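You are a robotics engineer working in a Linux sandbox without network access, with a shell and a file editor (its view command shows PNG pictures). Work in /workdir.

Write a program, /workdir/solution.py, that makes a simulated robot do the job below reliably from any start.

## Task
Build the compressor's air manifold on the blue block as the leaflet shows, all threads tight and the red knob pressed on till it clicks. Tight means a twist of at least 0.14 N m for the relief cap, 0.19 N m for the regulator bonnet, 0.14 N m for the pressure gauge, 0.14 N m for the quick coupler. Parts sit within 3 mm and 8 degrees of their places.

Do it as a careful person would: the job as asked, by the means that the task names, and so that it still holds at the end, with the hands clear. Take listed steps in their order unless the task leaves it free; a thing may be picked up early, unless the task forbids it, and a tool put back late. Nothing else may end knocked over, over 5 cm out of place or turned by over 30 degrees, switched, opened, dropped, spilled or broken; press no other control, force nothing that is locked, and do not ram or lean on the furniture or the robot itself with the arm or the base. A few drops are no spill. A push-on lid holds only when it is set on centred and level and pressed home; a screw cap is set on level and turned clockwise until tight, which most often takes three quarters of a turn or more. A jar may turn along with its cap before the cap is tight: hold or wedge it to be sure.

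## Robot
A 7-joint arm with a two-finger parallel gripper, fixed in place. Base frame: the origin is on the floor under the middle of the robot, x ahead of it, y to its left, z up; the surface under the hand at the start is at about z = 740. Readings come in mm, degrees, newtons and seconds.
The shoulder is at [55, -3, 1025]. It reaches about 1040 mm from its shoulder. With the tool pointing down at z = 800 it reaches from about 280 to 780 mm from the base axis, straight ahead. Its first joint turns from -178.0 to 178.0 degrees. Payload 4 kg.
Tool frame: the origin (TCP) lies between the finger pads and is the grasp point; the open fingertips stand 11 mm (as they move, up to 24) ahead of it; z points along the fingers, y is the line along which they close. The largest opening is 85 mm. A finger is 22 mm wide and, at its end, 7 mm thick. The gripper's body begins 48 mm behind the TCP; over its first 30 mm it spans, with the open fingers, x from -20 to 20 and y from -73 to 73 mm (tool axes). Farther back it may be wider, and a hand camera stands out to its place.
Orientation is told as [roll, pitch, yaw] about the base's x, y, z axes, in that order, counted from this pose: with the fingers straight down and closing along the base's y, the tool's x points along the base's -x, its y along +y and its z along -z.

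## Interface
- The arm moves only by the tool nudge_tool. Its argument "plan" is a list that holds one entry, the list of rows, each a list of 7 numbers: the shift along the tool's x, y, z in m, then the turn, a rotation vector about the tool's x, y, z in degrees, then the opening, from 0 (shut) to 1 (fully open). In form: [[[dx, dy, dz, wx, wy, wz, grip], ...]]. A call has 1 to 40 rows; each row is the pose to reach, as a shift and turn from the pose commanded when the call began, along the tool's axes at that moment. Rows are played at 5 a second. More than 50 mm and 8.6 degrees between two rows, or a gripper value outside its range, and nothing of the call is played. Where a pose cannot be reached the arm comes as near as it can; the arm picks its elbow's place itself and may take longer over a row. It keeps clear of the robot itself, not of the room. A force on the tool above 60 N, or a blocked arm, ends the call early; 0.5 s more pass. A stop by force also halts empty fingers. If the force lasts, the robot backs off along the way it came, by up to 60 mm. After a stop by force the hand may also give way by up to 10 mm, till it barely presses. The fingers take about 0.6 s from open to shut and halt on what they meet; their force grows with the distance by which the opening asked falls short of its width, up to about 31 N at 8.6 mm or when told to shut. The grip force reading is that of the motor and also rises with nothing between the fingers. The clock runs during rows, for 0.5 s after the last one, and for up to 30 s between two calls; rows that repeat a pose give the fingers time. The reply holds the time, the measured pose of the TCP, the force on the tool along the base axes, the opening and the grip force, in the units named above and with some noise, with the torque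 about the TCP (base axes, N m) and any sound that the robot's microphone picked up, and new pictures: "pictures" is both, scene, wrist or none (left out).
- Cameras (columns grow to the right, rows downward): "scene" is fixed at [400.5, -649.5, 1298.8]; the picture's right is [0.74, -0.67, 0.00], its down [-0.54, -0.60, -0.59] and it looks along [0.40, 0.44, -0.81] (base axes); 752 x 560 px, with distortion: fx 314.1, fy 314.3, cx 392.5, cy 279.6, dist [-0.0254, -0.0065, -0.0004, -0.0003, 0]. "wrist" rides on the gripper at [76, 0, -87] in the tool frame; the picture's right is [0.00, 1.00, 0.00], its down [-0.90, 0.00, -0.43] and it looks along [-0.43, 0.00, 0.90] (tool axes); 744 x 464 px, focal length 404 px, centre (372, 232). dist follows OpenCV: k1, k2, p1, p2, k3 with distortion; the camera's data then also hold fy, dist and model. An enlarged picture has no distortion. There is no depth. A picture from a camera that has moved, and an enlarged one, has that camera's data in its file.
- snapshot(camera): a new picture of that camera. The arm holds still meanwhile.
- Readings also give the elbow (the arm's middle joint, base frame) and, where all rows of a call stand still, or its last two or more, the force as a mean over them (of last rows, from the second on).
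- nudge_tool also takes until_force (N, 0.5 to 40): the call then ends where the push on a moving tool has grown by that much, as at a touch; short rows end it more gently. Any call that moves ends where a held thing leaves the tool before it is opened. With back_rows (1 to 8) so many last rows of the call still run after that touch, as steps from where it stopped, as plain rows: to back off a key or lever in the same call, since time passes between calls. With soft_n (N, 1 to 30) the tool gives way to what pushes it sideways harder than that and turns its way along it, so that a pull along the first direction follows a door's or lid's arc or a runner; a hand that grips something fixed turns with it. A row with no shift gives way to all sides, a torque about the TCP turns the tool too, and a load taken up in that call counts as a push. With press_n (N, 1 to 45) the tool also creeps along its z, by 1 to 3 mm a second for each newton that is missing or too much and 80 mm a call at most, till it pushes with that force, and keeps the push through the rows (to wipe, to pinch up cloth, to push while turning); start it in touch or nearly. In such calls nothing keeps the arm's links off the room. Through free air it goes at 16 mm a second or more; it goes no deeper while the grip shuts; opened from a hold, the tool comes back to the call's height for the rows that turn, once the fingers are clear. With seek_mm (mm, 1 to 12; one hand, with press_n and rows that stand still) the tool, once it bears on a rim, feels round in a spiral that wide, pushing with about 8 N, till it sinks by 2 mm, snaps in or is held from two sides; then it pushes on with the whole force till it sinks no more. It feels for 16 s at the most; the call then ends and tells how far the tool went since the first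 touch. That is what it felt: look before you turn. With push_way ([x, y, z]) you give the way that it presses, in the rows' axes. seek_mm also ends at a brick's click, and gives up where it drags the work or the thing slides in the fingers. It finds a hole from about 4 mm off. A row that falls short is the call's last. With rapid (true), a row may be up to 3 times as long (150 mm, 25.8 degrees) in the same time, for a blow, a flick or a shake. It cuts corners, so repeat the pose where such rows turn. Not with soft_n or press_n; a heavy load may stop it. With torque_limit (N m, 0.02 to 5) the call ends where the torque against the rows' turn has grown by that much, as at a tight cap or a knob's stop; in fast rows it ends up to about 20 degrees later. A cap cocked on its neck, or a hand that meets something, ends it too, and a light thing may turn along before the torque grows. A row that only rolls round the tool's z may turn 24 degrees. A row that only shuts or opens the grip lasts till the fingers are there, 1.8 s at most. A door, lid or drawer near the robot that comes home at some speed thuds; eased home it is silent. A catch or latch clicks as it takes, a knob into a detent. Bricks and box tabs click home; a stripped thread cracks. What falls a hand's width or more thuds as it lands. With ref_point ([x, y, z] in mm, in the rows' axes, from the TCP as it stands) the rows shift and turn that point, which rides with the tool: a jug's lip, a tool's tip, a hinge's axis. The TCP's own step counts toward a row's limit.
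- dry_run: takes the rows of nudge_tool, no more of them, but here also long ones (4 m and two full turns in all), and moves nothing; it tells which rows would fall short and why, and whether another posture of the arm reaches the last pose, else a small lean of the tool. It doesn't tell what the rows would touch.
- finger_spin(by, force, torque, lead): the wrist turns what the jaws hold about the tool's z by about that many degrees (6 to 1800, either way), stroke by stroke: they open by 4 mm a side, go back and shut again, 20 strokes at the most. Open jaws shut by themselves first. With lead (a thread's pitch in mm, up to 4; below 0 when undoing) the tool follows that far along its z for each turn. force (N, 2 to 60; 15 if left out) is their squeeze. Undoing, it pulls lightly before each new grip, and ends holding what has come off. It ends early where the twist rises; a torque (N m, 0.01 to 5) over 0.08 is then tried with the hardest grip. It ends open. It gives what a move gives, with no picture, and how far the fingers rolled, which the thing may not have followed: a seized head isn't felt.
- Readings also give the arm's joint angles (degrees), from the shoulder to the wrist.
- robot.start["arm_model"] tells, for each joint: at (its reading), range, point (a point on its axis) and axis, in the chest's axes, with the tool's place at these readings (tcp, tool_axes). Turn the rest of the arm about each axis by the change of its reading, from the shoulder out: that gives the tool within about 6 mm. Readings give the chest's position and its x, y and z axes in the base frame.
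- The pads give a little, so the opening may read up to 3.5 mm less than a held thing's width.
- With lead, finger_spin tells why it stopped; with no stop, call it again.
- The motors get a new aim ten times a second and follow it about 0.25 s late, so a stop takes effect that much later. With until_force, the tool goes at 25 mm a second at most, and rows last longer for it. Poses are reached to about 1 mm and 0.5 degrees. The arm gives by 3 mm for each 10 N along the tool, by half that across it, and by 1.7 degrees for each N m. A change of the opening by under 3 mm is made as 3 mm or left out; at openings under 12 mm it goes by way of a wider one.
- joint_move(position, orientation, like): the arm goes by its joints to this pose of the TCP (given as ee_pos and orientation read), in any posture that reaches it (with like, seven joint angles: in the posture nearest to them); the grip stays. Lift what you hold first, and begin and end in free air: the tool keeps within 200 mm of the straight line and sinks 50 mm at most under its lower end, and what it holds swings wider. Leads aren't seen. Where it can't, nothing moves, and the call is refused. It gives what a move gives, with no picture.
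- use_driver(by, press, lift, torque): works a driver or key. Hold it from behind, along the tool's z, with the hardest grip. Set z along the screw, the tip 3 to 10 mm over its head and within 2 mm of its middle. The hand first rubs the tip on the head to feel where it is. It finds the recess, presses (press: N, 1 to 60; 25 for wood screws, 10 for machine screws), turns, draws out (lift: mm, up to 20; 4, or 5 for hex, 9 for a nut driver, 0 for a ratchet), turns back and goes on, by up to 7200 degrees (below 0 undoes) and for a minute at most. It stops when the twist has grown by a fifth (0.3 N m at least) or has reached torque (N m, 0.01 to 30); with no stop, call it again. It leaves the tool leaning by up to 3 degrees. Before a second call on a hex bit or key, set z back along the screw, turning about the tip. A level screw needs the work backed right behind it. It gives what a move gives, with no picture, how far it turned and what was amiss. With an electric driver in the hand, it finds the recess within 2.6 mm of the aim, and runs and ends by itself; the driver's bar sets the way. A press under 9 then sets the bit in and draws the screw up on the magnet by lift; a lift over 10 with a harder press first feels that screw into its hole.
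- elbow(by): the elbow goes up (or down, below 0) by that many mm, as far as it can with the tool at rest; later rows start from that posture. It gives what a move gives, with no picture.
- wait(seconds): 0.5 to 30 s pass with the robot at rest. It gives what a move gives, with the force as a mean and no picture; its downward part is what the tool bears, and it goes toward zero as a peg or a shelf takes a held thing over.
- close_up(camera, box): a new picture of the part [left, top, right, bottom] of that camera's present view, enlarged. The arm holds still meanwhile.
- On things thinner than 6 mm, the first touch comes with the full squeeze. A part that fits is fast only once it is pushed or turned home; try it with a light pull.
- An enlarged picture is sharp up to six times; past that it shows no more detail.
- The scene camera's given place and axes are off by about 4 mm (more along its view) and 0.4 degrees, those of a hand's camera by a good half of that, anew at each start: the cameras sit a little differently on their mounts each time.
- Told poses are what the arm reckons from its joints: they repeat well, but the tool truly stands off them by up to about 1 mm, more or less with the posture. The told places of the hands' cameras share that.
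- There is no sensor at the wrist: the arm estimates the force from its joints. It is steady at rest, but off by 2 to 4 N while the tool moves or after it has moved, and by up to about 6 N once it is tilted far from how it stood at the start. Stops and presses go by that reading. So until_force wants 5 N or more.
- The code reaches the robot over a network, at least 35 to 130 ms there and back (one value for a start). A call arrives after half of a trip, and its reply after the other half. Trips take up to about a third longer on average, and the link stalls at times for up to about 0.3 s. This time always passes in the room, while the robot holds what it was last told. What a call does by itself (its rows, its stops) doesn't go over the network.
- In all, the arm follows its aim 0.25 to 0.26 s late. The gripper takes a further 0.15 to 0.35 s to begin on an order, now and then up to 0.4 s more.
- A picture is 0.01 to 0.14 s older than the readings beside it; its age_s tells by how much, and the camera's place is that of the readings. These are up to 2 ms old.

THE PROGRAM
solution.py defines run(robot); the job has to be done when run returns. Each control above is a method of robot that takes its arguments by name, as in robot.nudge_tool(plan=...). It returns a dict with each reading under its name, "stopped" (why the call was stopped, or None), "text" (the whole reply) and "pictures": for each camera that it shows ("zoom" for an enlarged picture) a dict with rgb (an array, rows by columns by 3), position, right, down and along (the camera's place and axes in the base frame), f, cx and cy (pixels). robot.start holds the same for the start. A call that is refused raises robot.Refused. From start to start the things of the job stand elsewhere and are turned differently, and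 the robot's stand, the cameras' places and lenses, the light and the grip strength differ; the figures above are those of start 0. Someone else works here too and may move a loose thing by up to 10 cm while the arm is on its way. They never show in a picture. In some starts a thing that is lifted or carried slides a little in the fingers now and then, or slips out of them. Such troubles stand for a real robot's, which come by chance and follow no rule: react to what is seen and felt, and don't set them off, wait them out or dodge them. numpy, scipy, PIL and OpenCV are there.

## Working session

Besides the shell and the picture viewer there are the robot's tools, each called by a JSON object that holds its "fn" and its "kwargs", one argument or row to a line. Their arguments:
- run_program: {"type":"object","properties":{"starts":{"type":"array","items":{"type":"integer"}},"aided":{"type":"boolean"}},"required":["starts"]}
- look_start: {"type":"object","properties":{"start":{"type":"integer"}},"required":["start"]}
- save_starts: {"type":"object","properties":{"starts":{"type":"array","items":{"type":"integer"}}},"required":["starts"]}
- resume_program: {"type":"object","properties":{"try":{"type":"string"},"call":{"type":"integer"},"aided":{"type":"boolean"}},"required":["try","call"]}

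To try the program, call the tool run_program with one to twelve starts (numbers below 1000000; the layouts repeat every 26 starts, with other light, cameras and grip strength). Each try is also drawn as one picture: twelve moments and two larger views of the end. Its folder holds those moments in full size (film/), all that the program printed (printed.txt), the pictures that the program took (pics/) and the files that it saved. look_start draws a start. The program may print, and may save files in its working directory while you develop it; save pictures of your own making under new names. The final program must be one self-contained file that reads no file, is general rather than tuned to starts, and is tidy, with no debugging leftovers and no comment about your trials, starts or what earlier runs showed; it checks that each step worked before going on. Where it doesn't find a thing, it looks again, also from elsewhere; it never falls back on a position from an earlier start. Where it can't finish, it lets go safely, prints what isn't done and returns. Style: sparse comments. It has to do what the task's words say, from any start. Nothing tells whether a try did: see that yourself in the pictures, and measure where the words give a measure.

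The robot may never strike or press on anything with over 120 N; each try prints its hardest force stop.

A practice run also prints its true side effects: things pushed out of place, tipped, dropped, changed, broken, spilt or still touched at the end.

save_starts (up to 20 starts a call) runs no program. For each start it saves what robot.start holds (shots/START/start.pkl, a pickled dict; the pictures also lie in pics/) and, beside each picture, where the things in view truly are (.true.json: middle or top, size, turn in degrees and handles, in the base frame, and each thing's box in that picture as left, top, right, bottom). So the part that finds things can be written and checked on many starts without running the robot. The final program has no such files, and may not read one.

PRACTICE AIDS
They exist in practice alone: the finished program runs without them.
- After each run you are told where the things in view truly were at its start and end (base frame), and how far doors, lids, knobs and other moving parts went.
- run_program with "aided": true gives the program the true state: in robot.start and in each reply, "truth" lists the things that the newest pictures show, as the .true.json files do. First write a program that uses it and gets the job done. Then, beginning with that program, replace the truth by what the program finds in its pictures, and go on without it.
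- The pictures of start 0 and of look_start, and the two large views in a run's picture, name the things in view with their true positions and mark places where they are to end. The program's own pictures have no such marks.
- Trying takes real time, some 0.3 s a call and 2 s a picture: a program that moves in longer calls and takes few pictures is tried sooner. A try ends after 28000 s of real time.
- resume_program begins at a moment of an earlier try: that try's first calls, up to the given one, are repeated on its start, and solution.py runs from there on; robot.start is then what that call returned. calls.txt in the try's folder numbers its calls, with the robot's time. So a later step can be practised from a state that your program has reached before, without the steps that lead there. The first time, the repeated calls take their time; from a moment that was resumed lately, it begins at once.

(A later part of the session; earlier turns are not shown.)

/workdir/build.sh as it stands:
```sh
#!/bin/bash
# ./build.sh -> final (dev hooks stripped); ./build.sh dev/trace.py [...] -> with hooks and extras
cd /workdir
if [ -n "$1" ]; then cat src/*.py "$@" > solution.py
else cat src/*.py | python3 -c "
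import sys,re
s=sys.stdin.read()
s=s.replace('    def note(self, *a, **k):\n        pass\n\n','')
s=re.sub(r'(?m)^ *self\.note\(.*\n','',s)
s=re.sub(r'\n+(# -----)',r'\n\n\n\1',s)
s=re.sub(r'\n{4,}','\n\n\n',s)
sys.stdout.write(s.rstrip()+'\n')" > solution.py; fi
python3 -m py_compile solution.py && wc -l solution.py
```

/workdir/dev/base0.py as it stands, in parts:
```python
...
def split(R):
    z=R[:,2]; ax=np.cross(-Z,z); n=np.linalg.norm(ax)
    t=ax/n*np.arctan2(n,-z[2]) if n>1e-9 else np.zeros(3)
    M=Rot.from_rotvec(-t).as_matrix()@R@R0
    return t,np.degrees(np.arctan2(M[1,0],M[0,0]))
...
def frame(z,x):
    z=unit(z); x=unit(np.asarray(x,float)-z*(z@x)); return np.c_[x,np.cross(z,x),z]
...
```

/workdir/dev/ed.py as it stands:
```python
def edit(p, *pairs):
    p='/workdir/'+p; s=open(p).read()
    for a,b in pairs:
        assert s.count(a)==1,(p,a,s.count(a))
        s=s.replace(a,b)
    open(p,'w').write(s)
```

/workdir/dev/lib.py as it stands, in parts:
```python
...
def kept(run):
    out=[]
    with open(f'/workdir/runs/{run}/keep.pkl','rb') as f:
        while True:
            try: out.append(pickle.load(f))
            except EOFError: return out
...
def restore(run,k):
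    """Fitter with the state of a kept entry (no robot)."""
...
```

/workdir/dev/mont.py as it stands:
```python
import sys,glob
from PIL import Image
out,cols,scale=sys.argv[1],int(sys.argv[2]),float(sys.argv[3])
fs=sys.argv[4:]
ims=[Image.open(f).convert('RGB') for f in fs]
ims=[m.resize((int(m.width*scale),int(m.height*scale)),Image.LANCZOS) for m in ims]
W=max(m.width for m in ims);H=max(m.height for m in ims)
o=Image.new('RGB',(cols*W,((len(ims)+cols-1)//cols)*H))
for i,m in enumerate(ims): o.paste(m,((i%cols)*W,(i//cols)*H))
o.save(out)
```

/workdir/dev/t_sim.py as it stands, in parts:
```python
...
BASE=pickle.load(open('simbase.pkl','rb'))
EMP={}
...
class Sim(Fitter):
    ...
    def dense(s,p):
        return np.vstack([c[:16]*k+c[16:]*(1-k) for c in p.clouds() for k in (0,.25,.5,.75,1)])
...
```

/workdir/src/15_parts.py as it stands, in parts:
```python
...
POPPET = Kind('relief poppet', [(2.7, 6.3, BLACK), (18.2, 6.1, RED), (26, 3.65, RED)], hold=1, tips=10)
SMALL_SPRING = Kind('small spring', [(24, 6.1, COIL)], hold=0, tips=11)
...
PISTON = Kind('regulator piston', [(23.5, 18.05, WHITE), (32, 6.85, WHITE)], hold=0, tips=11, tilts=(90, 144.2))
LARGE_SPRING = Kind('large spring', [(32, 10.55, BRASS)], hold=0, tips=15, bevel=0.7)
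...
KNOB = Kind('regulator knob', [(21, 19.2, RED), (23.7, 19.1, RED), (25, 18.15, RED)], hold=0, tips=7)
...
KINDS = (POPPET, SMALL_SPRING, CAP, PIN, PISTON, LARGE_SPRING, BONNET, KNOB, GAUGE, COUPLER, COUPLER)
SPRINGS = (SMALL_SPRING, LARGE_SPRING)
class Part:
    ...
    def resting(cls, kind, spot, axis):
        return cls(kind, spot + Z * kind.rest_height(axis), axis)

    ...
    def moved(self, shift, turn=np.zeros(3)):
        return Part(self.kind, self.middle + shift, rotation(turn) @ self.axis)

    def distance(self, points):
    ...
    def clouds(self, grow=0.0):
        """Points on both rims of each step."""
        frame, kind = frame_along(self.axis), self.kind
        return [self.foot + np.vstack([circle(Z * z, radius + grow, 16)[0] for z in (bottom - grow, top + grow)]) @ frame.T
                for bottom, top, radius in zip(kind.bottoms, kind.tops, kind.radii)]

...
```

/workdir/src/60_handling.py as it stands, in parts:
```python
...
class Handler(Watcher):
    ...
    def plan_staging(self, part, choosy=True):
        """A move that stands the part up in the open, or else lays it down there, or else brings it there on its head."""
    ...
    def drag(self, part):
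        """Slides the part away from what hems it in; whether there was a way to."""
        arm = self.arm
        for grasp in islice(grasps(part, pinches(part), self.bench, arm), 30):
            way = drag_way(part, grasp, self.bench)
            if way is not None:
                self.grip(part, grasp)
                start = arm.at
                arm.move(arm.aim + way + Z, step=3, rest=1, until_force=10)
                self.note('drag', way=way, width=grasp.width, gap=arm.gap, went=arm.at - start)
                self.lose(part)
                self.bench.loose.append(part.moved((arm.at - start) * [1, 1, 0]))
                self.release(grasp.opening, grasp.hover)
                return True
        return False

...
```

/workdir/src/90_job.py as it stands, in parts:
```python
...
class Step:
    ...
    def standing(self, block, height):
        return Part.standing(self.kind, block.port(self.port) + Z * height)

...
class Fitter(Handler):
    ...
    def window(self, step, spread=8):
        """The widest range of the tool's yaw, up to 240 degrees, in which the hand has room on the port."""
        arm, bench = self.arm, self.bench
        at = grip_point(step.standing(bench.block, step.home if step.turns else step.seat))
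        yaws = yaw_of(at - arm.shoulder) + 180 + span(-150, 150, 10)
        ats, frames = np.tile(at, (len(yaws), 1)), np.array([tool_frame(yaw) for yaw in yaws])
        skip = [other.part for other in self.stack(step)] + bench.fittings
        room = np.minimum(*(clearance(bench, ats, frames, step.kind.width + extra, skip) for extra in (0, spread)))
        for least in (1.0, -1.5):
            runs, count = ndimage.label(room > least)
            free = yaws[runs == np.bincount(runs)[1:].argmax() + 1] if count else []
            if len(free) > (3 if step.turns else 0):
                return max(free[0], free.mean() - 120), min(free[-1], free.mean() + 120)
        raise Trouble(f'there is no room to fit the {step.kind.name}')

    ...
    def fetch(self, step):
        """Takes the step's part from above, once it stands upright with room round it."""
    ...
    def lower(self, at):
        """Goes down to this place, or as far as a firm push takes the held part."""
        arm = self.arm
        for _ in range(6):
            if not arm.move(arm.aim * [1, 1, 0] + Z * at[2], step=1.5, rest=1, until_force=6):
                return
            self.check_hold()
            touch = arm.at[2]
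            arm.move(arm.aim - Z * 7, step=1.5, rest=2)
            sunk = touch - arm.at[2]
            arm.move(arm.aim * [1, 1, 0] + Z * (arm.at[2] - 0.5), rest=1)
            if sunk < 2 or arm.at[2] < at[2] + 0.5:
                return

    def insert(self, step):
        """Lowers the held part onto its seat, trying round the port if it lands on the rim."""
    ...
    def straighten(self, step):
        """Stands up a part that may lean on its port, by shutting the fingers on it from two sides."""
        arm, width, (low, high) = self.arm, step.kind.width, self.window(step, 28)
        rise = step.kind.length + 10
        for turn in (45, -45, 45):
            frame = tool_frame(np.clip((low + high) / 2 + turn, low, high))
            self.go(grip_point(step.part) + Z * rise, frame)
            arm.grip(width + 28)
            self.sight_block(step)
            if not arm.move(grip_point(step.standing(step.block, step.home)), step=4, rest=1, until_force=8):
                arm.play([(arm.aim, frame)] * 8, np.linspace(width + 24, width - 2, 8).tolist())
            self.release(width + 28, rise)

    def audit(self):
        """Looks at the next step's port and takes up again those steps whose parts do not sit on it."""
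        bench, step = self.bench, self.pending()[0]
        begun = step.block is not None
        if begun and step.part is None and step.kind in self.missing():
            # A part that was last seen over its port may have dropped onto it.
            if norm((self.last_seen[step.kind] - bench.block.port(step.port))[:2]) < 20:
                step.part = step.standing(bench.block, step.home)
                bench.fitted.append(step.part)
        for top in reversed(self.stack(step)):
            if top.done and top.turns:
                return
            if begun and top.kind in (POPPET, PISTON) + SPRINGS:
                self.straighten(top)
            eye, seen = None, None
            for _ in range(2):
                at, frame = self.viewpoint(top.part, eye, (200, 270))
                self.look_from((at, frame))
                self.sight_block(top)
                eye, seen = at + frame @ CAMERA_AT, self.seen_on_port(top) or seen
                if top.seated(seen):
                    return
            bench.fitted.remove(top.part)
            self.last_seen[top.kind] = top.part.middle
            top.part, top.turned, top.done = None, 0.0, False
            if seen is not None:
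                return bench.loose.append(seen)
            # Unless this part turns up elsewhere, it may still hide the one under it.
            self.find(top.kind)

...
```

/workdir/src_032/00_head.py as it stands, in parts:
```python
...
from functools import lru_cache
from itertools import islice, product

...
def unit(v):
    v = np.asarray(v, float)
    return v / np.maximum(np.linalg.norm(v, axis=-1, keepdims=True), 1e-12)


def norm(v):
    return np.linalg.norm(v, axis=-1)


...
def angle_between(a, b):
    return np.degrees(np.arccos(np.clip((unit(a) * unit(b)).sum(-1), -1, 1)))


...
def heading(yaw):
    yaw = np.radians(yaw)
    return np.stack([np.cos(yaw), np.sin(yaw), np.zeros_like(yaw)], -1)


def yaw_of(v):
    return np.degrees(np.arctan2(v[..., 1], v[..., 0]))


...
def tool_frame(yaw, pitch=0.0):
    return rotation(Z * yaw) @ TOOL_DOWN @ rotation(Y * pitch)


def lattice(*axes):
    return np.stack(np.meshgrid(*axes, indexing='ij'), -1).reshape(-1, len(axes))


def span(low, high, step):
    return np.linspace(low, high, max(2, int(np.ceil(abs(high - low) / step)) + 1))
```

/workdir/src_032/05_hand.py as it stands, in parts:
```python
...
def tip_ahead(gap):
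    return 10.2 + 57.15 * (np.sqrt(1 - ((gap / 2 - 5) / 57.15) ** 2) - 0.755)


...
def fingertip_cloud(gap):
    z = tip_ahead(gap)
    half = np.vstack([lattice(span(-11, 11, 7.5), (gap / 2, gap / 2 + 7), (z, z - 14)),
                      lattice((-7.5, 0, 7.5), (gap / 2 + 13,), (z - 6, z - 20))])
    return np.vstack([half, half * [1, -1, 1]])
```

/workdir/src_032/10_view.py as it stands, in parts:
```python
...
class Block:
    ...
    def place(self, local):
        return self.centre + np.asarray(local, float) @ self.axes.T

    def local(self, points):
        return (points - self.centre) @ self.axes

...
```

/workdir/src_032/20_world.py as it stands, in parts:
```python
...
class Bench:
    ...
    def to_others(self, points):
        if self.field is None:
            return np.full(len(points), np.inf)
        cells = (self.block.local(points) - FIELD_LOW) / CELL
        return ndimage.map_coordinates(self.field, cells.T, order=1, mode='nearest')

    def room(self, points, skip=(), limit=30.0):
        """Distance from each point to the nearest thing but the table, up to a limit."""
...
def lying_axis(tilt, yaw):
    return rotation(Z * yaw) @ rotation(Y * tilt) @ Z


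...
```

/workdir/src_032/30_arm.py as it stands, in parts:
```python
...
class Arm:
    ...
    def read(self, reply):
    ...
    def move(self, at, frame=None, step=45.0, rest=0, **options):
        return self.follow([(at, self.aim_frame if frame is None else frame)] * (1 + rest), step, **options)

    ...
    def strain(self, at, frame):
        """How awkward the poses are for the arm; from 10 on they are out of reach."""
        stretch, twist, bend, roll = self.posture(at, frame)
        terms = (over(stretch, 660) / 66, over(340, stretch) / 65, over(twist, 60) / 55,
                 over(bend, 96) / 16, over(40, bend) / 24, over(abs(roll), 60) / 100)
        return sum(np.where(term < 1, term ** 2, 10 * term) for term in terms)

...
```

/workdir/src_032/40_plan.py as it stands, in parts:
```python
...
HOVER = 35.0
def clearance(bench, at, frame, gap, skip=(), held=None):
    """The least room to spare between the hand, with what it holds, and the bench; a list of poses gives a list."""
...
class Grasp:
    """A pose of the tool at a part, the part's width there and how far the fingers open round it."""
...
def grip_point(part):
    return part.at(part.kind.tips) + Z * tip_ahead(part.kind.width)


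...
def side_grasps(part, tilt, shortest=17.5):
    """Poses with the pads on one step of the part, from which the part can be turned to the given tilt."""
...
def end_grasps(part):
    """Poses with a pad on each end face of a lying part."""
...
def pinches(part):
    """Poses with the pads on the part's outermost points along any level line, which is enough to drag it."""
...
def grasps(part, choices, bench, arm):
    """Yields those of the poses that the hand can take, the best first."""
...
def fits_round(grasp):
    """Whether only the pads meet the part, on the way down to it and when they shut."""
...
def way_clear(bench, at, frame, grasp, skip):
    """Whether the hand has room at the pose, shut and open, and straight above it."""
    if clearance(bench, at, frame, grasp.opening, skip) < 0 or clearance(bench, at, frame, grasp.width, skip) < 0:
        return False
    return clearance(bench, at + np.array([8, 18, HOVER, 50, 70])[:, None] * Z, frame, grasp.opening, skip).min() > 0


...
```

```bash
cd /workdir; cp -r src src_039; ./build.sh; for s in 21 23; do echo "--- $s"; grep -E "FAULT|TROUBLE|SEARCH|CRASH|hemmed|drag" runs/039_start$s/log.txt | sed -E 's/^ *[0-9.]+ //; s/regulator |relief |quick |pressure //g; s/\[.*\]//; s/the //' | tr '\n' ';' | cut -c1-700; echo; done; tail -42 runs/039_start21/log.txt | grep -v stroke | cut -c1-170 | head -16; grep -A12 "FAULT drop valve" runs/039_start23/log.txt | cut -c1-200; cat src/40_plan.py | sed -n '58,217p'
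```

```text
1981 solution.py
--- 21
#63 FAULT drop poppet 1.19;#66 TROUBLE poppet slipped out;#212 FAULT drop cap 3.84;#215 TROUBLE cap slipped out;#377 FAULT drop large spring 8.52;#380 TROUBLE large spring slipped out;#591 FAULT drop gauge 8.51;#594 TROUBLE gauge slipped out;#803 TROUBLE coupler is not where it was;#812 TROUBLE there is no way to take coupler;#817 TROUBLE there is no way to take coupler;#822 TROUBLE there is no way to take coupler;#827 TROUBLE there is no way to take coupler;#832 TROUBLE there is no way to take coupler;#837 TROUBLE there is no way to take coupler;#842 TROUBLE there is no way to take coupler;

--- 23
#45 drag {'way': array()};#233 FAULT aim cap ;#314 TROUBLE cap will not go in;#468 FAULT drop valve pin 7.37;#471 TROUBLE valve pin slipped out;#504 SEARCH valve pin ;#526 SEARCH valve pin ;#548 SEARCH valve pin ;#574 SEARCH valve pin ;#598 SEARCH valve pin ;#618 SEARCH valve pin ;#618 TROUBLE valve pin is nowhere to be seen;#648 SEARCH valve pin ;#668 SEARCH valve pin ;#689 SEARCH valve pin ;#711 SEARCH valve pin ;#733 SEARCH valve pin ;#755 SEARCH valve pin ;#755 TROUBLE valve pin is nowhere to be seen;#787 SEARCH valve pin ;#807 SEARCH valve pin ;#829 SEARCH valve pin ;#852 SEARCH valve pin ;#875 SEARCH valve pin ;#900 SEARCH valve pin ;#900 TROUBLE valve pin is nowhere to be seen;#930 SE

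1263.3 #791   twists coupler count 91 p70 0.2 short [-1.0] [ 0.06  0.05  0.27  0.19  0.19  0.3   0.1   0.05  0.03  0.3   0.39  0.2   0.1   0.17  0.    0.09  0.17  0.36  0
1265.9 #793 ===== quick coupler
1272.9 #797   recognise quick coupler 1.6 0.86
1272.9 #798 inspect quick coupler tb [ 1.1 -1.3 -2. ] tilt 90/90 moved [-0.3 -0.2  0. ]
1281.8 #803   hover share -0.61 agree 0.0 [-0.03 -0.27  0.  ] tb [87.2  7.  -1. ] tilt 90/90
1281.8 #803 TROUBLE the quick coupler is not where it was
1284.7 #805 ===== quick coupler
1287.2 #807   recognise quick coupler -0.58 0.04
1287.2 #808   STOCK gone [] new [('quick coupler', 'tb [ 1. -1. -1.] tilt 90/90')] missing []
1287.2 #808 inspect quick coupler LOST
1291.7 #811   recognise quick coupler 1.71 0.86
1291.7 #812 inspect quick coupler tb [ 1.5 -1.4 -1. ] tilt 90/90 moved [-0.4  0.4  0. ]
1291.7 #812 TROUBLE there is no way to take the quick coupler
1298.4 #814 ===== quick coupler
1300.5 #816   recognise quick coupler 1.72 0.87
1300.5 #817 inspect quick coupler tb [ 1.4 -1.6 -1. ] tilt 90/90 moved [0.1 0.2 0. ]
 691.5 #468 FAULT drop valve pin 7.37
 696.3 #471 TROUBLE the valve pin slipped out
 703.1 #476   sight [-0.08 -0.29  0.  ] 0.91
 703.1 #477 on_port valve pin [1.52 0.21 0.33 4.46 0.25 0.31 7.01 0.32 0.38 7.8  0.32 0.37] [([773.0, 810.0], 30)]
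 706.8 #479   sight [0.03 0.07 0.  ] 0.9
 706.8 #480 on_port valve pin [1.43 0.15 0.17 3.83 0.14 0.12 5.3  0.12 0.14 9.04 0.23 0.22] [([773.0, 810.0], 30)]
 715.9 #485   STOCK gone [] new [] missing ['valve pin']
 744.3 #504   STOCK gone [] new [] missing ['valve pin']
 744.3 #504 SEARCH valve pin ['valve pin']
 753.8 #509   STOCK gone [] new [] missing ['valve pin']
 773.4 #526   STOCK gone [] new [] missing ['valve pin']
 773.4 #526 SEARCH valve pin ['valve pin']
 781.9 #530   STOCK gone [] new [] missing ['valve pin']
def side_grasps(part, tilt, shortest=17.5):
    """Poses with the pads on one step of the part, from which the part can be turned to the given tilt."""
    kind, choices = part.kind, []
    slants = np.arange(-180, 180, 7.5 if tilt < 45 else 15)
    slants = slants[abs(abs(slants) - tilt) < 63]
    spins = np.arange(0, 360, 15.0) if abs(part.axis[2]) > 0.8 else np.add.outer((90, 270), (0, -10, 10, -20, 20, -32, 32)).ravel()
    for step, (low, high, radius) in enumerate(zip(kind.bottoms, kind.tops, kind.radii)):
        if step != kind.hold and high - low < shortest:
            continue
        places = lattice(span(low + 4, high - 1, 2.5 if kind.length < 30 else 6), (0, -3.5, 3.5, -7, 7), (2.5, 4.5, 7, 11))
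        slant, spin, index = lattice(slants, spins, range(len(places))).T
        closing = heading(spin) @ frame_along(part.axis, Z).T
        angle = np.radians(slant)[:, None]
        along = np.sin(angle) * np.cross(closing, part.axis) - np.cos(angle) * part.axis
        down = along[:, 2] < -0.45
        (height, aside, depth), slant, closing, along = places[index[down].astype(int)].T, slant[down], closing[down], along[down]
        frames = np.stack([np.cross(closing, along), closing, along], -1)
        tip = tip_ahead(2 * radius)
        ats = part.at(height[:, None]) - aside[:, None] * frames[..., 0] - (tip - depth)[:, None] * along
        line = np.arange(low + 0.5, high)
        touch = (part.at(line[:, None]) - ats[:, None]) @ frames
        on_pad = (abs(touch[..., 0]) < 10) & (abs(touch[..., 2] - tip + 18) < 17)
        length = on_pad.sum(1)
        overhang = abs((on_pad * line).sum(1) / np.maximum(length, 1) - kind.length / 2)
        inset = np.minimum(11 - abs(touch[..., 0]), tip - touch[..., 2]).max(1)
        cost = over(min(14, high - low), length) / 4 + 10 * (length < 5) + overhang / 25 + abs(aside) / 7
        cost += over(min(8, 0.6 * radius), inset) / 1.5
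        cost += ((abs(slant) - tilt) / 50) ** 2 + 3 * abs(closing[:, 2]) + (step != kind.hold) / 4
        if tilt < 45:
            lowest = (ats + tip * along - part.foot) @ part.axis - 11 * abs(frames[..., 0] @ part.axis)
            cost += over(1.5, lowest) / 2 + 10 * (lowest < -1.7)
        choices.append((ats, frames, 2 * radius, cost))
    return choices


def end_grasps(part):
    """Poses with a pad on each end face of a lying part."""
    side, lean, aside, depth = lattice((-1, 1), span(-48, 48, 12), (0, -3, 3, -6, 6), (1, 3, 5, 8, 12)).T
    closing = side[:, None] * part.axis
    along = heading(lean + 180) @ frame_along(part.axis, Z).T
    frames = np.stack([np.cross(closing, along), closing, along], -1)
    width = part.kind.length
    ats = part.middle - aside[:, None] * frames[..., 0] - (tip_ahead(width) - depth)[:, None] * along
    return [(ats, frames, width, 4 + abs(aside) / 3 + over(8, depth) / 3)] if 60 < part.tilt < 120 else []


def pinches(part):
    """Poses with the pads on the part's outermost points along any level line, which is enough to drag it."""
    points, choices = np.vstack(part.clouds()), []
    lean, aside, depth = lattice(span(-30, 30, 15), span(-9, 9, 1.5), (2, 5)).T
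    for closing in heading(np.arange(0, 360, 7.5)):
        reach = points @ closing
        ends = np.array([points[reach < reach.min() + 0.3].mean(0), points[reach > reach.max() - 0.3].mean(0)])
        width, skew = np.ptp(reach), angle_between(ends[1] - ends[0], closing)
        if width < 80 and skew < 30:
            along = heading(lean + 180) @ frame_along(closing, Z).T
            frames = np.stack([np.cross(closing, along), np.tile(closing, (len(along), 1)), along], -1)
            ats = ends.mean(0) - aside[:, None] * frames[..., 0] - (tip_ahead(width) - depth)[:, None] * along
            touch = (ends - ats[:, None]) @ frames
            inset = np.minimum(11 - abs(touch[..., 0]), tip_ahead(width) - touch[..., 2]).min(1)
            choices.append((ats, frames, width, skew / 12 + over(5, inset) / 2 + 10 * (inset < 1)))
    return choices


def drag_way(part, grasp, bench):
    """The shift along the table that takes the gripped part farthest from all else, rather toward the robot, if any gains room."""
    outline, ways = np.vstack(part.clouds()), heading(np.arange(0, 360, 15.0)) * 40
    paths = ways[:, None] * span(0, 1, 0.15)[:, None]
    room = bench.room(outline + paths[:, :, None], [part], 60.0).min(-1)
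    for index in np.argsort(ways @ unit(part.middle * [1, 1, 0]) / 8 - room[:, -1]):
        if (room[index, -1] > room[index, 0] + 6 and room[index].min() > room[index, 0] - 0.3
                and clearance(bench, grasp.at + paths[index], grasp.frame, grasp.width, [part]).min() > 0
                and way_clear(bench, grasp.at + ways[index], grasp.frame, grasp, [part])):
            return ways[index]


def grasps(part, choices, bench, arm):
    """Yields those of the poses that the hand can take, the best first."""
    skip, ranked = [part], []
    for ats, frames, width, cost in choices:
        cost = cost + np.maximum(arm.strain(ats, frames), arm.strain(ats + Z * 55, frames))
        cost += (angle_between(frames[..., 2], -Z) / 55) ** 2
        cost += angle_between(frames[..., 0] * [1, 1, 0], arm.frame[:, 0] * [1, 1, 0]) / 600
        for failed in arm.failed:
            cost += 2 * (norm(ats - failed.at) < 8) * (abs(frames[..., 1] @ failed.frame[:, 1]) > 0.97)
        keep = np.argsort(cost)[:min(5000, (cost < 10).sum())]
        for opening in {min(85.0, max(15.0, width + extra)) for extra in (12, 7, 4)} if len(keep) else ():
            tips = np.vstack([fingertip_cloud(opening), fingertip_cloud(width)[::2]])
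            points = ats[keep, None] + tips @ np.swapaxes(frames[keep], 1, 2)
            room, height = bench.room(points, skip, 10.0).min(1), points[..., 2].min(1) - bench.table
            total = cost[keep] + 8 / np.maximum(room, 0.5) + 2.5 / np.maximum(height, 0.5) + 6 / (opening - width)
            ranked += [(total[k], ats[keep[k]], frames[keep[k]], width, opening) for k in np.nonzero((room > 0.8) & (height > 1.2))[0]]
    for cost, *pose in sorted(ranked, key=lambda entry: entry[0])[:500]:
        grasp = Grasp(part, *pose)
        if fits_round(grasp) and way_clear(bench, grasp.at, grasp.frame, grasp, skip):
            grasp.cost = cost
            yield grasp


def fits_round(grasp):
    """Whether only the pads meet the part, on the way down to it and when they shut."""
    points = hand_cloud(round(grasp.width + 1.5))[0]
    near = points[points[:, 2] > -75]
    if grasp.held.distance(near).min() < 0.2:
        return False
    points = hand_cloud(round(grasp.opening))[0]
    near = points[points[:, 2] > -75] + span(0, HOVER, 7)[:, None, None] * grasp.frame[2]
    return grasp.held.distance(near).min() > min(2.5, 0.4 * (grasp.opening - grasp.width))


def way_clear(bench, at, frame, grasp, skip):
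    """Whether the hand has room at the pose, shut and open, and straight above it."""
    if clearance(bench, at, frame, grasp.opening, skip) < 0 or clearance(bench, at, frame, grasp.width, skip) < 0:
        return False
    return clearance(bench, at + np.array([8, 18, HOVER, 50, 70])[:, None] * Z, frame, grasp.opening, skip).min() > 0


def placing(grasp, target, bench, arm, skip):
    """The easiest frame of the tool that puts the held part on the target."""
    ats, frames = grasp.poses_for(target)
    cost = arm.strain(ats, frames) + arm.strain(ats + Z * HOVER, frames) + 10 * (frames[:, 2, 2] > -0.4)
    cost += angle_between(frames[..., 1] * [1, 1, 0], grasp.frame[:, 1] * [1, 1, 0]) / 600
    for index in np.argsort(cost):
        if cost[index] < 10 and way_clear(bench, ats[index], frames[index], grasp, skip):
            return frames[index]


def route(bench, arm, at, frame, held=None):
    """The lowest path up, across and down to the pose that stays clear of everything."""
    home = bench.block.place([0, 120, 0])
    detours = [], [(home, tool_frame(yaw_of(home - arm.shoulder) + 180))]
    best, best_spare = None, -np.inf
    for detour, rise in product(detours, (0, 25, 50, 90, 140, 200, 280)):
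        level = max(arm.aim[2], at[2], bench.table + 40 + rise)
        stops = [(spot * [1, 1, 0] + Z * level, turned) for spot, turned in [(arm.aim, arm.aim_frame), *detour, (at, frame)]]
        across, roll = [], arm.joints[6]
        for start, end in zip(stops, stops[1:]):
            across += arm.swing(start, end, roll)
            roll = arm.posture(*end)[3]
        ats, frames = (np.array(column) for column in zip(stops[0], *across))
        ats[:, 2] = np.minimum(ats[:, 2], np.maximum(arm.ceiling(ats, frames), min(arm.aim[2], at[2])))
        stretch, _, bend, _ = arm.posture(ats, frames)
        path = list(zip(ats, frames))
        beyond = over(stretch, max(728, stretch[0])) + over(min(255, stretch[0]), stretch)
        beyond += over(bend, max(114, bend[0])) + over(min(18, bend[0], bend[-1]), bend) / 20
        ats = np.vstack([ats, (ats[1:] + ats[:-1]) / 2])
        spare = clearance(bench, ats, np.vstack([frames, frames[1:]]), max(arm.gap, arm.opening), held=held)
        moved = np.minimum(norm(ats - arm.aim), norm(ats - at))
        spare = (spare - np.minimum(14, 0.3 * moved)).min() - 10 * beyond.max()
        if spare > best_spare:
            rising = path[:1] * 2 if path[0][0][2] > arm.aim[2] + 1 else []
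            drop = path[-1][0][2] - at[2]
            sinking = [(at + Z * z, frame) for z in span(drop, 0, 40)] if drop > 1 else []
            best, best_spare = rising + path[1:] + sinking + [(at, frame)], spare
        if spare > 0:
            break
    if best_spare < -20:
        raise Trouble('no clear way for the arm')
    return best
```

```bash
cd /workdir && python3 dev/mont.py pics/a.png 2 1.0 $(ls runs/039_start21/pics/*_wrist.png | sort -t/ -k4 -n | tail -1) $(ls runs/039_start21/pics/*_zoom.png | sort -t/ -k4 -n | tail -1) $(ls runs/039_start23/pics/*_zoom.png | sort -t/ -k4 -n | tail -2)
```

```text
(no output)
```

View /workdir/pics/a.png

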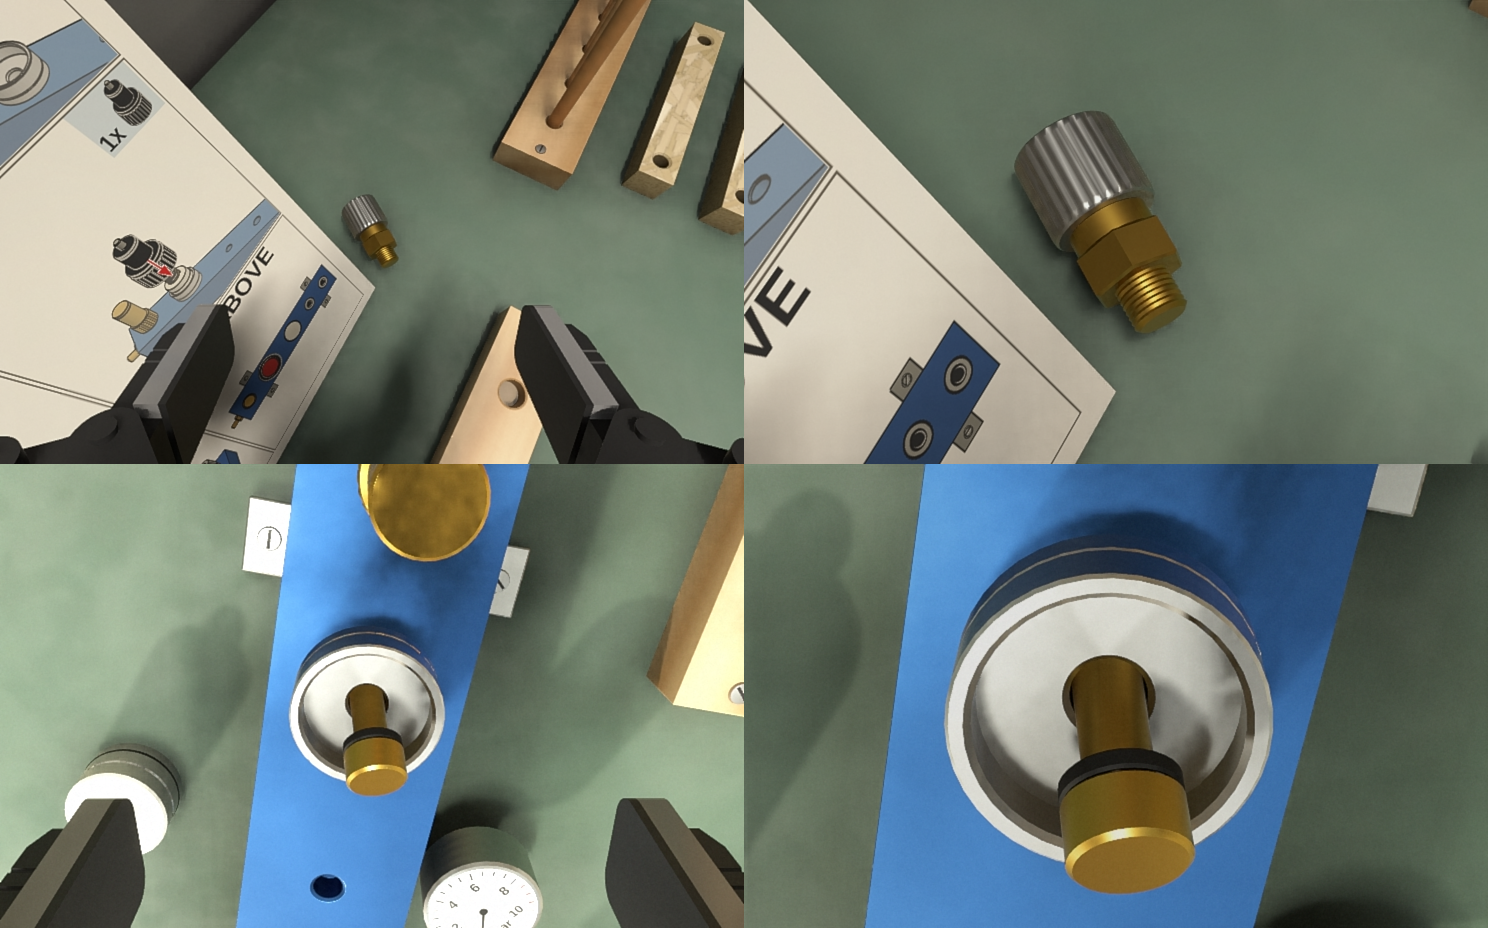

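```bash
cd /workdir/dev && cat > t_21.py <<'E'
from lib import *
run='039_start21'
K=kept(run); k=[x for x in K if x['tag']=='trouble' and x['call']==812][0]
w=restore(run,k); b=w.bench; arm=w.arm
p=b.loose[0]; print(p.middle,p.axis,b.block.local(p.middle),len(b.loose)); print(b.leaflet.corners.round())
out=np.vstack(p.clouds()); print('to leaflet',b.leaflet.distance(out).min(),'others',b.to_others(out).min(),'racks',min(r.distance(out).min() for r in b.racks))
for name,ch in (('side0',side_grasps(p,0)),('side90',side_grasps(p,90)),('side90s',side_grasps(p,90,7)),('end',end_grasps(p)),('pinch',pinches(p))):
    res=[]
    for ats,frames,width,cost in ch:
        st=np.maximum(arm.strain(ats,frames),arm.strain(ats+Z*55,frames))
        ok=np.nonzero((cost<10)&(st<40))[0]
        ok=ok[np.argsort((cost+st)[ok])][:600]
        if len(ok):
            cl=clearance(b,ats[ok],frames[ok],min(85,width+4),[p])
            res+=[(c,s,co,width,angle_between(f[:,2],-Z),yaw_of(f[:,2]),yaw_of(f[:,1])) for c,s,co,f in zip(cl,st[ok],cost[ok],frames[ok])]
    res=np.array(res)
    print(name,len(res),'grasps',len(list(islice(grasps(p,ch,b,arm),30))))
    if len(res):
        r=res[res[:,1]<10]
        if len(r): print('  reachable, best clearance',r[np.argsort(-r[:,0])[:2]].round(1))
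        r=res[res[:,0]>0]
        if len(r): print('  clear, best strain',r[np.argsort(r[:,1])[:2]].round(1))
E
python3 t_21.py; sed -n '30,55p' ../src/05_hand.py; sed -n '1,8p' ../src/40_plan.py
```

```text
[ 839.54702979 -481.56036698  753.96894295] [ 8.48335224e-01 -5.29459486e-01  3.41054628e-05] [-300.06200906 -235.61204698  -23.3518529 ] 1
[[ 820. -453.  741.]
 [ 955. -450. 1007.]
 [1013. -449.  741.]
 [ 811.  -34.  741.]
 [ 945.  -30. 1007.]
 [1003.  -29.  741.]]
to leaflet 10.071994104668363 others 100.44096206038567 racks 71.91536987113341
side0 0 grasps 0
side90 600 grasps 0
  reachable, best clearance [[  -3.     0.9    3.2   25.3   45.9  -22.1 -122. ]
 [  -3.3    0.7    3.8   25.3   48.4  -13.1 -122. ]]
side90s 1800 grasps 0
  reachable, best clearance [[   1.     0.6    5.    12.6   48.4  -13.1 -122. ]
 [   0.9    0.6    6.8   21.5   48.4  -13.1 -122. ]]
  clear, best strain [[   0.9    0.6    5.6   12.6   48.4  -13.1 -122. ]
 [   0.     0.6    5.5   12.6   48.4  -13.1 -122. ]]
end 30 grasps 0
pinch 663 grasps 0
  clear, best strain [[  0.4  36.1   1.6  51.6  15.   37.5 127.5]
 [  0.4  39.6   0.3  51.5   0.   82.5 172.5]]


def box_faces(spans, step):
    points = lattice(*(span(low, high, step) for low, high in spans))
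    return points[((points == points.min(0)) | (points == points.max(0))).any(1)]


@lru_cache(maxsize=None)
def hand_cloud(gap):
    """Points on the hand and wrist in the tool frame, and the room that each needs."""
    links = finger_links(gap, step=4.5)
    boxes = [((-15, 15), (-24, 24), (-70, -49)), ((-20, 20), (-42, 42), (-102, -72)), ((-55, -33), (-18, 18), (-118, -84)),
             ((38, 97), (-22, 22), (-118, -83)), ((38, 78), (-44, 44), (-166, -138))]
    groups = [(np.vstack(links[:4]), 0.8), (np.vstack(links[4:]), 2.5), (box_faces(boxes[0], 5), 2.5)]
    groups += [(box_faces(box, 9), 5.0) for box in boxes[1:]]
    groups += [(circle(Z * z, 40, 24)[0], 6.0) for z in span(-95, -165, 12)]
    groups += [(circle(Z * z, 50, 20)[0], 12.0) for z in span(-185, -WRIST - 50, 20)]
    return np.vstack([points for points, _ in groups]), np.concatenate([np.full(len(points), need) for points, need in groups])


def fingertip_cloud(gap):
    z = tip_ahead(gap)
    half = np.vstack([lattice(span(-11, 11, 7.5), (gap / 2, gap / 2 + 7), (z, z - 14)),
                      lattice((-7.5, 0, 7.5), (gap / 2 + 13,), (z - 6, z - 20))])
    return np.vstack([half, half * [1, -1, 1]])


# ---------------------------------------------------------------- planning grasps

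HOVER = 35.0


def clearance(bench, at, frame, gap, skip=(), held=None):
    """The least room to spare between the hand, with what it holds, and the bench; a list of poses gives a list."""
```

```bash
cd /workdir/dev && cat t_sim.py; cat >> t_21.py <<'E'
print('---')
for ats,frames,width,cost in side_grasps(p,90,7):
    st=np.maximum(arm.strain(ats,frames),arm.strain(ats+Z*55,frames)); ok=np.nonzero(cost+st<9)[0]; ok=ok[np.argsort((cost+st)[ok])][:600]
    op=max(15,width+4); cl=clearance(b,ats[ok],frames[ok],op,[p]); n=0
    for i in ok[cl>-1]:
        g=Grasp(p,ats[i],frames[i],width,op); n+=1
        if n<6: print(width,round(cost[i],1),fits_round(g),way_clear(b,g.at,g.frame,g,[p]),round(float(clearance(b,g.at,g.frame,op,[p])),1),(g.at+fingertip_cloud(op)@g.frame.T)[:,2].min()-b.table)
E
python3 t_21.py | sed -n '/---/,$p'
```

```text
"""Planner-level run of the whole job on made-up layouts (no pictures, no physics)."""
from lib import *
import lib,time,os,traceback
RUNS=[os.path.basename(d) for pat in ('019','023') for d in sorted(glob.glob(f'/workdir/runs/{pat}_start*'))]
if not os.path.exists('simbase.pkl'):
    pickle.dump([(r,[k for k in kept(r) if k['tag']=='survey'][0]['state']) for r in RUNS],open('simbase.pkl','wb'))
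BASE=pickle.load(open('simbase.pkl','rb'))
EMP={}
for r,S in BASE:
    B=Block(*S['block'])
    for n,m,a in S['loose']: EMP.setdefault(n,[]).append(((m-B.centre)@B.axes,a))
class FakeArm(Arm):
    def __init__(s,S):
        for n in ('at','frame','aim','aim_frame','gap','opening','mount','joints','shoulder','lens'): setattr(s,n,S[n])
        s.failed=[]; s.clicked=True; s.twist=0; s.block_at=0; s.worst=0
    def play(s,poses,openings=None,**k):
        s.at,s.frame=poses[-1][0].copy(),poses[-1][1]; s.sync()
        if openings: s.opening=openings[-1]
        s.gap=max(s.opening,s.block_at)
        st,tw,bend,roll=s.posture(s.at,s.frame); s.joints=np.array([0,0,0,90,0,bend,roll])
        if st>736 or bend>121: s.worst+=1
    def look(s,*a): return None
class Sim(Fitter):
    def __init__(s,S,rng):
        s.arm=FakeArm(S); b=s.bench=Bench.__new__(Bench); b.set_block(Block(*S['block'])); b.fitted=[]; b.loose=[]
        b.leaflet=None if S['leaflet'] is None else Solid(S['leaflet']); b.field=None if S['field'] is None else S['field'].astype(float)
        s.held=None; s.mistakes=[]; s.last_seen={}; s.steps=leaflet_steps(); s.events=[]; s.rng=rng
        s.robot=type('R',(),dict(Refused=type('Refused',(Exception,),{})))
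        for kind in KINDS:
            for _ in range(300):
                m,a=EMP[kind.name][rng.integers(len(EMP[kind.name]))]
                tilt=angle_between(a,Z); racked=kind in (SMALL_SPRING,LARGE_SPRING)
                spot=b.block.place(m*[1,1,0]+rng.normal(0,1,3)*([10,2,0] if racked else [35,35,0]))*[1,1,0]
                tilt=0 if tilt<10 else min(kind.tilts,key=lambda t:abs(t-tilt))
                p=Part.resting(kind,spot+Z*(b.table+24*racked),lying_axis(tilt,rng.uniform(0,360)))
                if racked: ok=all(o.distance(np.vstack(p.clouds())).min()>0.5 for o in b.loose)
                else:
                    room=b.room(s.dense(p)).min(); ok=room>0.3 and (room<12 or rng.random()<TIGHT) and norm(p.middle[:2])<900
                if ok: break
            b.loose.append(p)
    def dense(s,p):
        return np.vstack([c[:16]*k+c[16:]*(1-k) for c in p.clouds() for k in (0,.25,.5,.75,1)])
    def note(s,tag,**k):
        if tag=='trouble': s.events.append('T:'+str(k['trouble']))
        if tag=='drag': s.events.append('drag '+s.dragged)
    def lift_elbow(s,*a): pass
    def unwind(s,at): pass
    def inspect(s,part):
        s.look_from(s.viewpoint(part)); return part
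    def grip(s,part,grasp):
        s.go(grasp.at+Z*grasp.hover,grasp.frame); s.arm.block_at=grasp.width-.5; s.arm.play([(grasp.at,grasp.frame)],[0]); s.dragged=part.kind.name
        s.events.append('grip'); s.costs.append((round(grasp.cost,1),part.kind.name)); return part
    def look_at_held(s): pass
    def release(s,*a): s.arm.block_at=0; Fitter.release(s,*a)
    def sight_block(s,step): step.block=s.bench.block
    def lower(s,at): s.arm.move(at)
    def screw(s,step): s.window(step)
    def press(s,step): pass
    def seen_on_port(s,step): return step.standing(step.block,step.home)
TIGHT=float(os.environ.get('TIGHT',0.3))
if __name__=='__main__':
  for seed in map(int,sys.argv[1:]):
    rng=np.random.default_rng(seed); r,S=BASE[rng.integers(len(BASE))]
    w=Sim(S,rng); w.costs=[]; t0=time.time(); res='ok'
    try: w.build(); w.withdraw()
    except Trouble as t: res='FAIL '+str(t)
    except Exception: res='CRASH '+traceback.format_exc()[-600:]
    ev=[e for e in w.events if e!='grip']
    print(seed,r,res,'grips',w.events.count('grip'),'maxcost',max(w.costs,default=0),'reach',w.arm.worst,{e:ev.count(e) for e in ev},'%.0fs'%(time.time()-t0),flush=True)
---
12.6 3.3 False False -0.4 0.8235087387829481
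12.6 3.8 False False -0.7 0.1590681170989683
12.6 4.1 False False -0.7 1.8201653865945673
12.6 4.4 False False -0.0 0.8233382114691494
12.6 4.5 False False -0.6 2.3869865460883375
21.5 5.2 False False -0.5 0.4030698828414643
21.5 6.2 False False -0.5 0.4032335890627792
21.5 6.8 False True 0.9 1.7321114046592356
21.5 6.8 False False -0.7 1.7319476984379207
```

```bash
cd /workdir && grep -h "hover share -" runs/0{20,22,26,31,38,39}_*/log.txt | grep tb | sed -E 's/.*tb \[ *([^]]*)\].*/\1/' | awk '{printf "%.0f ", sqrt($1*$1+$2*$2)} END {print ""}'; for r in 020 022 023 025 031 038 039; do echo -n "$r: "; grep -l "not where it was" runs/${r}_*/log.txt | wc -l; done
```

```text
70 171 76 3 75 55 53 89 87 67 72 84 91 92 98 70 53 76 68 62 90 63 87 66 
020: 2
022: 7
023: 3
025: 6
031: 3
038: 1
039: 5
```

```bash
cd /workdir && python3 - <<'E'
import sys; sys.path.insert(0,'dev')
from ed import edit
edit('src/00_head.py',('from itertools import islice, product','from itertools import chain, islice, product'))
edit('src/40_plan.py',
("lattice(span(-30, 30, 15), span(-9, 9, 1.5), (2, 5)).T","lattice(span(-45, 45, 15), span(-9, 9, 1.5), (2, 5)).T"),
('''def drag_way(''','''def presses(part, bench, arm):
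    """Yields poses with the shut fingertips bearing on the part's top, to drag it where no finger fits beside it."""
    points = np.vstack(part.clouds())
    height = points[:, 2].max()
    spot = points[points[:, 2] > height - 2].mean(0) * [1, 1, 0] + Z * (height - 2.5)
    yaws, pitches = lattice(np.arange(0, 360, 15.0), span(-56, 56, 14)).T
    frames = np.array([tool_frame(*angles) for angles in zip(yaws, pitches)])
    ats = spot - frames[..., 2] * tip_ahead(0) + frames[..., 0] * 11 * np.sign(pitches)[:, None]
    cost = np.maximum(arm.strain(ats, frames), arm.strain(ats + Z * 55, frames))
    cost += (pitches / 55) ** 2 + 3 * abs(frames[..., 1] @ part.axis)
    for index in np.argsort(cost)[:(cost < 10).sum()]:
        grasp = Grasp(part, ats[index], frames[index], 0.0, 0.0)
        if way_clear(bench, grasp.at, grasp.frame, grasp, [part]):
            yield grasp


def drag_way('''),
('''    for index in np.argsort(ways @ unit(part.middle * [1, 1, 0]) / 8 - room[:, -1]):
''','''    # A lying part that is only pressed on rolls out from under the fingers unless it goes lengthwise.
    rolling = norm(np.cross(ways, part.axis)) * (grasp.width == 0 and 30 < part.tilt < 150)
    for index in np.argsort(ways @ unit(part.middle * [1, 1, 0]) / 8 + 2 * rolling - room[:, -1]):
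'''))
edit('src/60_handling.py',
('''        arm = self.arm
        for grasp in islice(grasps(part, pinches(part), self.bench, arm), 30):
            way = drag_way(part, grasp, self.bench)
''','''        arm, bench = self.arm, self.bench
        for grasp in chain(islice(grasps(part, pinches(part), bench, arm), 30), islice(presses(part, bench, arm), 30)):
            way = drag_way(part, grasp, bench)
'''),
("arm.move(arm.aim + way + Z, step=3","arm.move(arm.aim + way + Z * (grasp.width > 0), step=3"),
("                self.bench.loose.append(part.moved(","                bench.loose.append(part.moved("))
edit('src/90_job.py',
("            if begun and top.kind in (POPPET, PISTON) + SPRINGS:","            if begun and not top.turns and top.kind is not KNOB:"),
("grip_point(step.standing(step.block, step.home)), step=4","grip_point(step.standing(step.block, step.seat + 1.5)), step=4"),
("        rise = step.kind.length + 10\n","        rise = step.kind.length + 15\n"))
E
cd dev && cat > t_21b.py <<'E'
from lib import *
import time
run='039_start21'
K=kept(run); k=[x for x in K if x['tag']=='trouble' and x['call']==812][0]
w=restore(run,k); b=w.bench; arm=w.arm; p=b.loose[0]
t=time.time(); print('pinch',len(list(islice(grasps(p,pinches(p),b,arm),30))),time.time()-t)
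for g in islice(presses(p,b,arm),8):
    tips=g.at+fingertip_cloud(0)@g.frame.T
    print(round(angle_between(g.frame[:,2],-Z)),round(float(yaw_of(g.frame[:,2]))),round(abs(g.frame[:,1]@p.axis),2),'low',round(tips[:,2].min()-p.middle[2],1),p.distance(tips).min().round(1),drag_way(p,g,b),g.hover,time.time()-t)
E
python3 t_21b.py
```

```text
pinch 0 0.038155317306518555
42 -30 0.03 low 10.2 -2.5 [ 20.         -34.64101615   0.        ] 35.0 0.13557863235473633
42 -15 0.29 low 10.2 -2.5 [ 28.28427125 -28.28427125   0.        ] 35.0 0.2028181552886963
56 -15 0.29 low 10.2 -2.5 [ 34.64101615 -20.           0.        ] 35.0 0.25560879707336426
42 -15 0.29 low 10.2 -2.5 [ 28.28427125 -28.28427125   0.        ] 35.0 0.3249359130859375
56 0 0.53 low 10.2 -2.5 [ 34.64101615 -20.           0.        ] 35.0 0.36961793899536133
```

```bash
cd /workdir && python3 - <<'E'
import sys; sys.path.insert(0,'dev')
from ed import edit
s=open('src/40_plan.py').read()
a=s.index('def drag_way('); b=s.index('def grasps(')
s=s[:a]+'''def drag_way(part, grasp, bench, arm):
    """The shift along the table that takes the gripped part farthest from all else, rather toward the robot, if any gains room."""
    outline, ways = np.vstack(part.clouds()), heading(np.arange(0, 360, 15.0)) * (40 if grasp.width else 55)
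    paths = ways[:, None] * span(0, 1, 0.15)[:, None]
    room = bench.room(outline + paths[:, :, None], [part], 60.0).min(-1)
    # A lying part that is only pressed on rolls out from under the fingers unless it goes lengthwise.
    rolling = norm(np.cross(ways, part.axis)) * (not grasp.width and 30 < part.tilt < 150)
    for index in np.argsort(ways @ unit(part.middle * [1, 1, 0]) / 8 + rolling - room[:, -1]):
        end = grasp.at + ways[index]
        if (room[index, -1] > room[index, 0] + 6 and room[index].min() > min(4, room[index, 0] - 0.3)
                and clearance(bench, grasp.at + paths[index], grasp.frame, grasp.width, [part]).min() > 0
                and arm.strain(end + Z * HOVER, grasp.frame) < 10 and way_clear(bench, end, grasp.frame, grasp, [part])):
            return ways[index]


'''+s[b:]
open('src/40_plan.py','w').write(s)
edit('src/60_handling.py',("drag_way(part, grasp, bench)","drag_way(part, grasp, bench, arm)"))
E
cd dev; sed -i 's/drag_way(p,g,b)/drag_way(p,g,b,arm)/' t_21b.py; python3 t_21b.py; cat > t_mc2.py <<'E'
"""One part moved by up to 100 mm to lie close to something: can it be stood up?"""
from t_sim import *
import lib
if os.environ.get('OLD'): lib.presses=lambda *a:iter(())
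for seed in map(int,sys.argv[1:]):
    rng=np.random.default_rng(seed); r,S=BASE[rng.integers(len(BASE))]
    w=Sim(S,rng); w.costs=[]; b=w.bench; b.loose=[]
    while True:
        kind=KINDS[rng.integers(len(KINDS))]; m,a=EMP[kind.name][rng.integers(len(EMP[kind.name]))]
        if kind in (SMALL_SPRING,LARGE_SPRING): continue
        tilt=angle_between(a,Z); tilt=0 if tilt<10 else min(kind.tilts,key=lambda t:abs(t-tilt))
        spot=(b.block.place(m*[1,1,0])+heading(rng.uniform(0,360))*rng.uniform(50,100))*[1,1,0]
        p=Part.resting(kind,spot+Z*b.table,lying_axis(tilt,rng.uniform(0,360)))
        room=b.room(w.dense(p)).min()
        if 2<room<20 and not w.__dict__.get('x'):
            b.loose=[p]
            if not w.plan_staging(p): break
            b.loose=[]; w.easy=getattr(w,'easy',0)+1
    step=[s for s in w.steps if s.kind is kind][0]; res='ok'; t0=time.time()
    near=min((float(t.distance(w.dense(p)).min()),n) for n,t in [('leaf',b.leaflet),('block',b.body),('rack',b.racks[0]),('rack',b.racks[1])] if t is not None)
    ev=[]; 
    def note(tag,**k):
        if tag=='drag': ev.append('pinch' if k['width'] else 'press%d'%angle_between(k['way']*np.sign(k['way']@p.axis),p.axis))
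    w.note=note
    try: w.fetch(step)
    except Trouble as t: res='FAIL '+str(t)[:22]
    print(seed,'easy',getattr(w,'easy',0),kind.name.split()[-1],round(tilt),'r',round(norm(spot)),'room %.0f'%room,near[1] if near[0]<room+.5 else 'other',res,ev,flush=True)
E
timeout 560 ./par.sh t_mc2.py $(seq 1 60) > /tmp/mc_new.txt; cat /tmp/p1.txt /tmp/p2.txt
```

```text
pinch 0 0.03896975517272949
42 -30 0.03 low 10.2 -2.5 [-5.5000000e+01  6.7355574e-15  0.0000000e+00] 35.0 0.20646882057189941
42 -15 0.29 low 10.2 -2.5 [-5.5000000e+01  6.7355574e-15  0.0000000e+00] 35.0 0.3345365524291992
56 -15 0.29 low 10.2 -2.5 [ 38.89087297 -38.89087297   0.        ] 35.0 0.39272379875183105
42 -15 0.29 low 10.2 -2.5 [-5.5000000e+01  6.7355574e-15  0.0000000e+00] 35.0 0.5255389213562012
56 0 0.53 low 10.2 -2.5 [-5.5000000e+01  6.7355574e-15  0.0000000e+00] 35.0 0.6433212757110596
1 easy 23 knob 0 r 968 room 13 leaf FAIL there is no way to tak []
Traceback (most recent call last):
  File "/workdir/dev/t_mc2.py", line 25, in <module>
    try: w.fetch(step)
         ~~~~~~~^^^^^^
  File "/workdir/src/90_job.py", line 109, in fetch
    self.stage(part, choosy=count == 0)
    ~~~~~~~~~~^^^^^^^^^^^^^^^^^^^^^^^^^
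  File "/workdir/src/60_handling.py", line 182, in stage
    if not to_blame and self.drag(part):
                        ~~~~~~~~~^^^^^^
  File "/workdir/src/60_handling.py", line 158, in drag
    self.grip(part, grasp)
    ~~~~~~~~~^^^^^^^^^^^^^
  File "/workdir/dev/t_sim.py", line 52, in grip
    s.events.append('grip'); s.costs.append((round(grasp.cost,1),part.kind.name)); return part
                                                   ^^^^^^^^^^
AttributeError: 'Grasp' object has no attribute 'cost'
31 easy 16 knob 0 r 866 room 17 leaf ok ['pinch']
32 easy 22 coupler 90 r 914 room 4 other ok ['pinch']
33 easy 3 coupler 90 r 989 room 19 other ok ['pinch']
Traceback (most recent call last):
  File "/workdir/dev/t_mc2.py", line 25, in <module>
    try: w.fetch(step)
         ~~~~~~~^^^^^^
  File "/workdir/src/90_job.py", line 109, in fetch
    self.stage(part, choosy=count == 0)
    ~~~~~~~~~~^^^^^^^^^^^^^^^^^^^^^^^^^
  File "/workdir/src/60_handling.py", line 182, in stage
    if not to_blame and self.drag(part):
                        ~~~~~~~~~^^^^^^
  File "/workdir/src/60_handling.py", line 158, in drag
    self.grip(part, grasp)
    ~~~~~~~~~^^^^^^^^^^^^^
  File "/workdir/dev/t_sim.py", line 52, in grip
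    s.events.append('grip'); s.costs.append((round(grasp.cost,1),part.kind.name)); return part
                                                   ^^^^^^^^^^
AttributeError: 'Grasp' object has no attribute 'cost'
```

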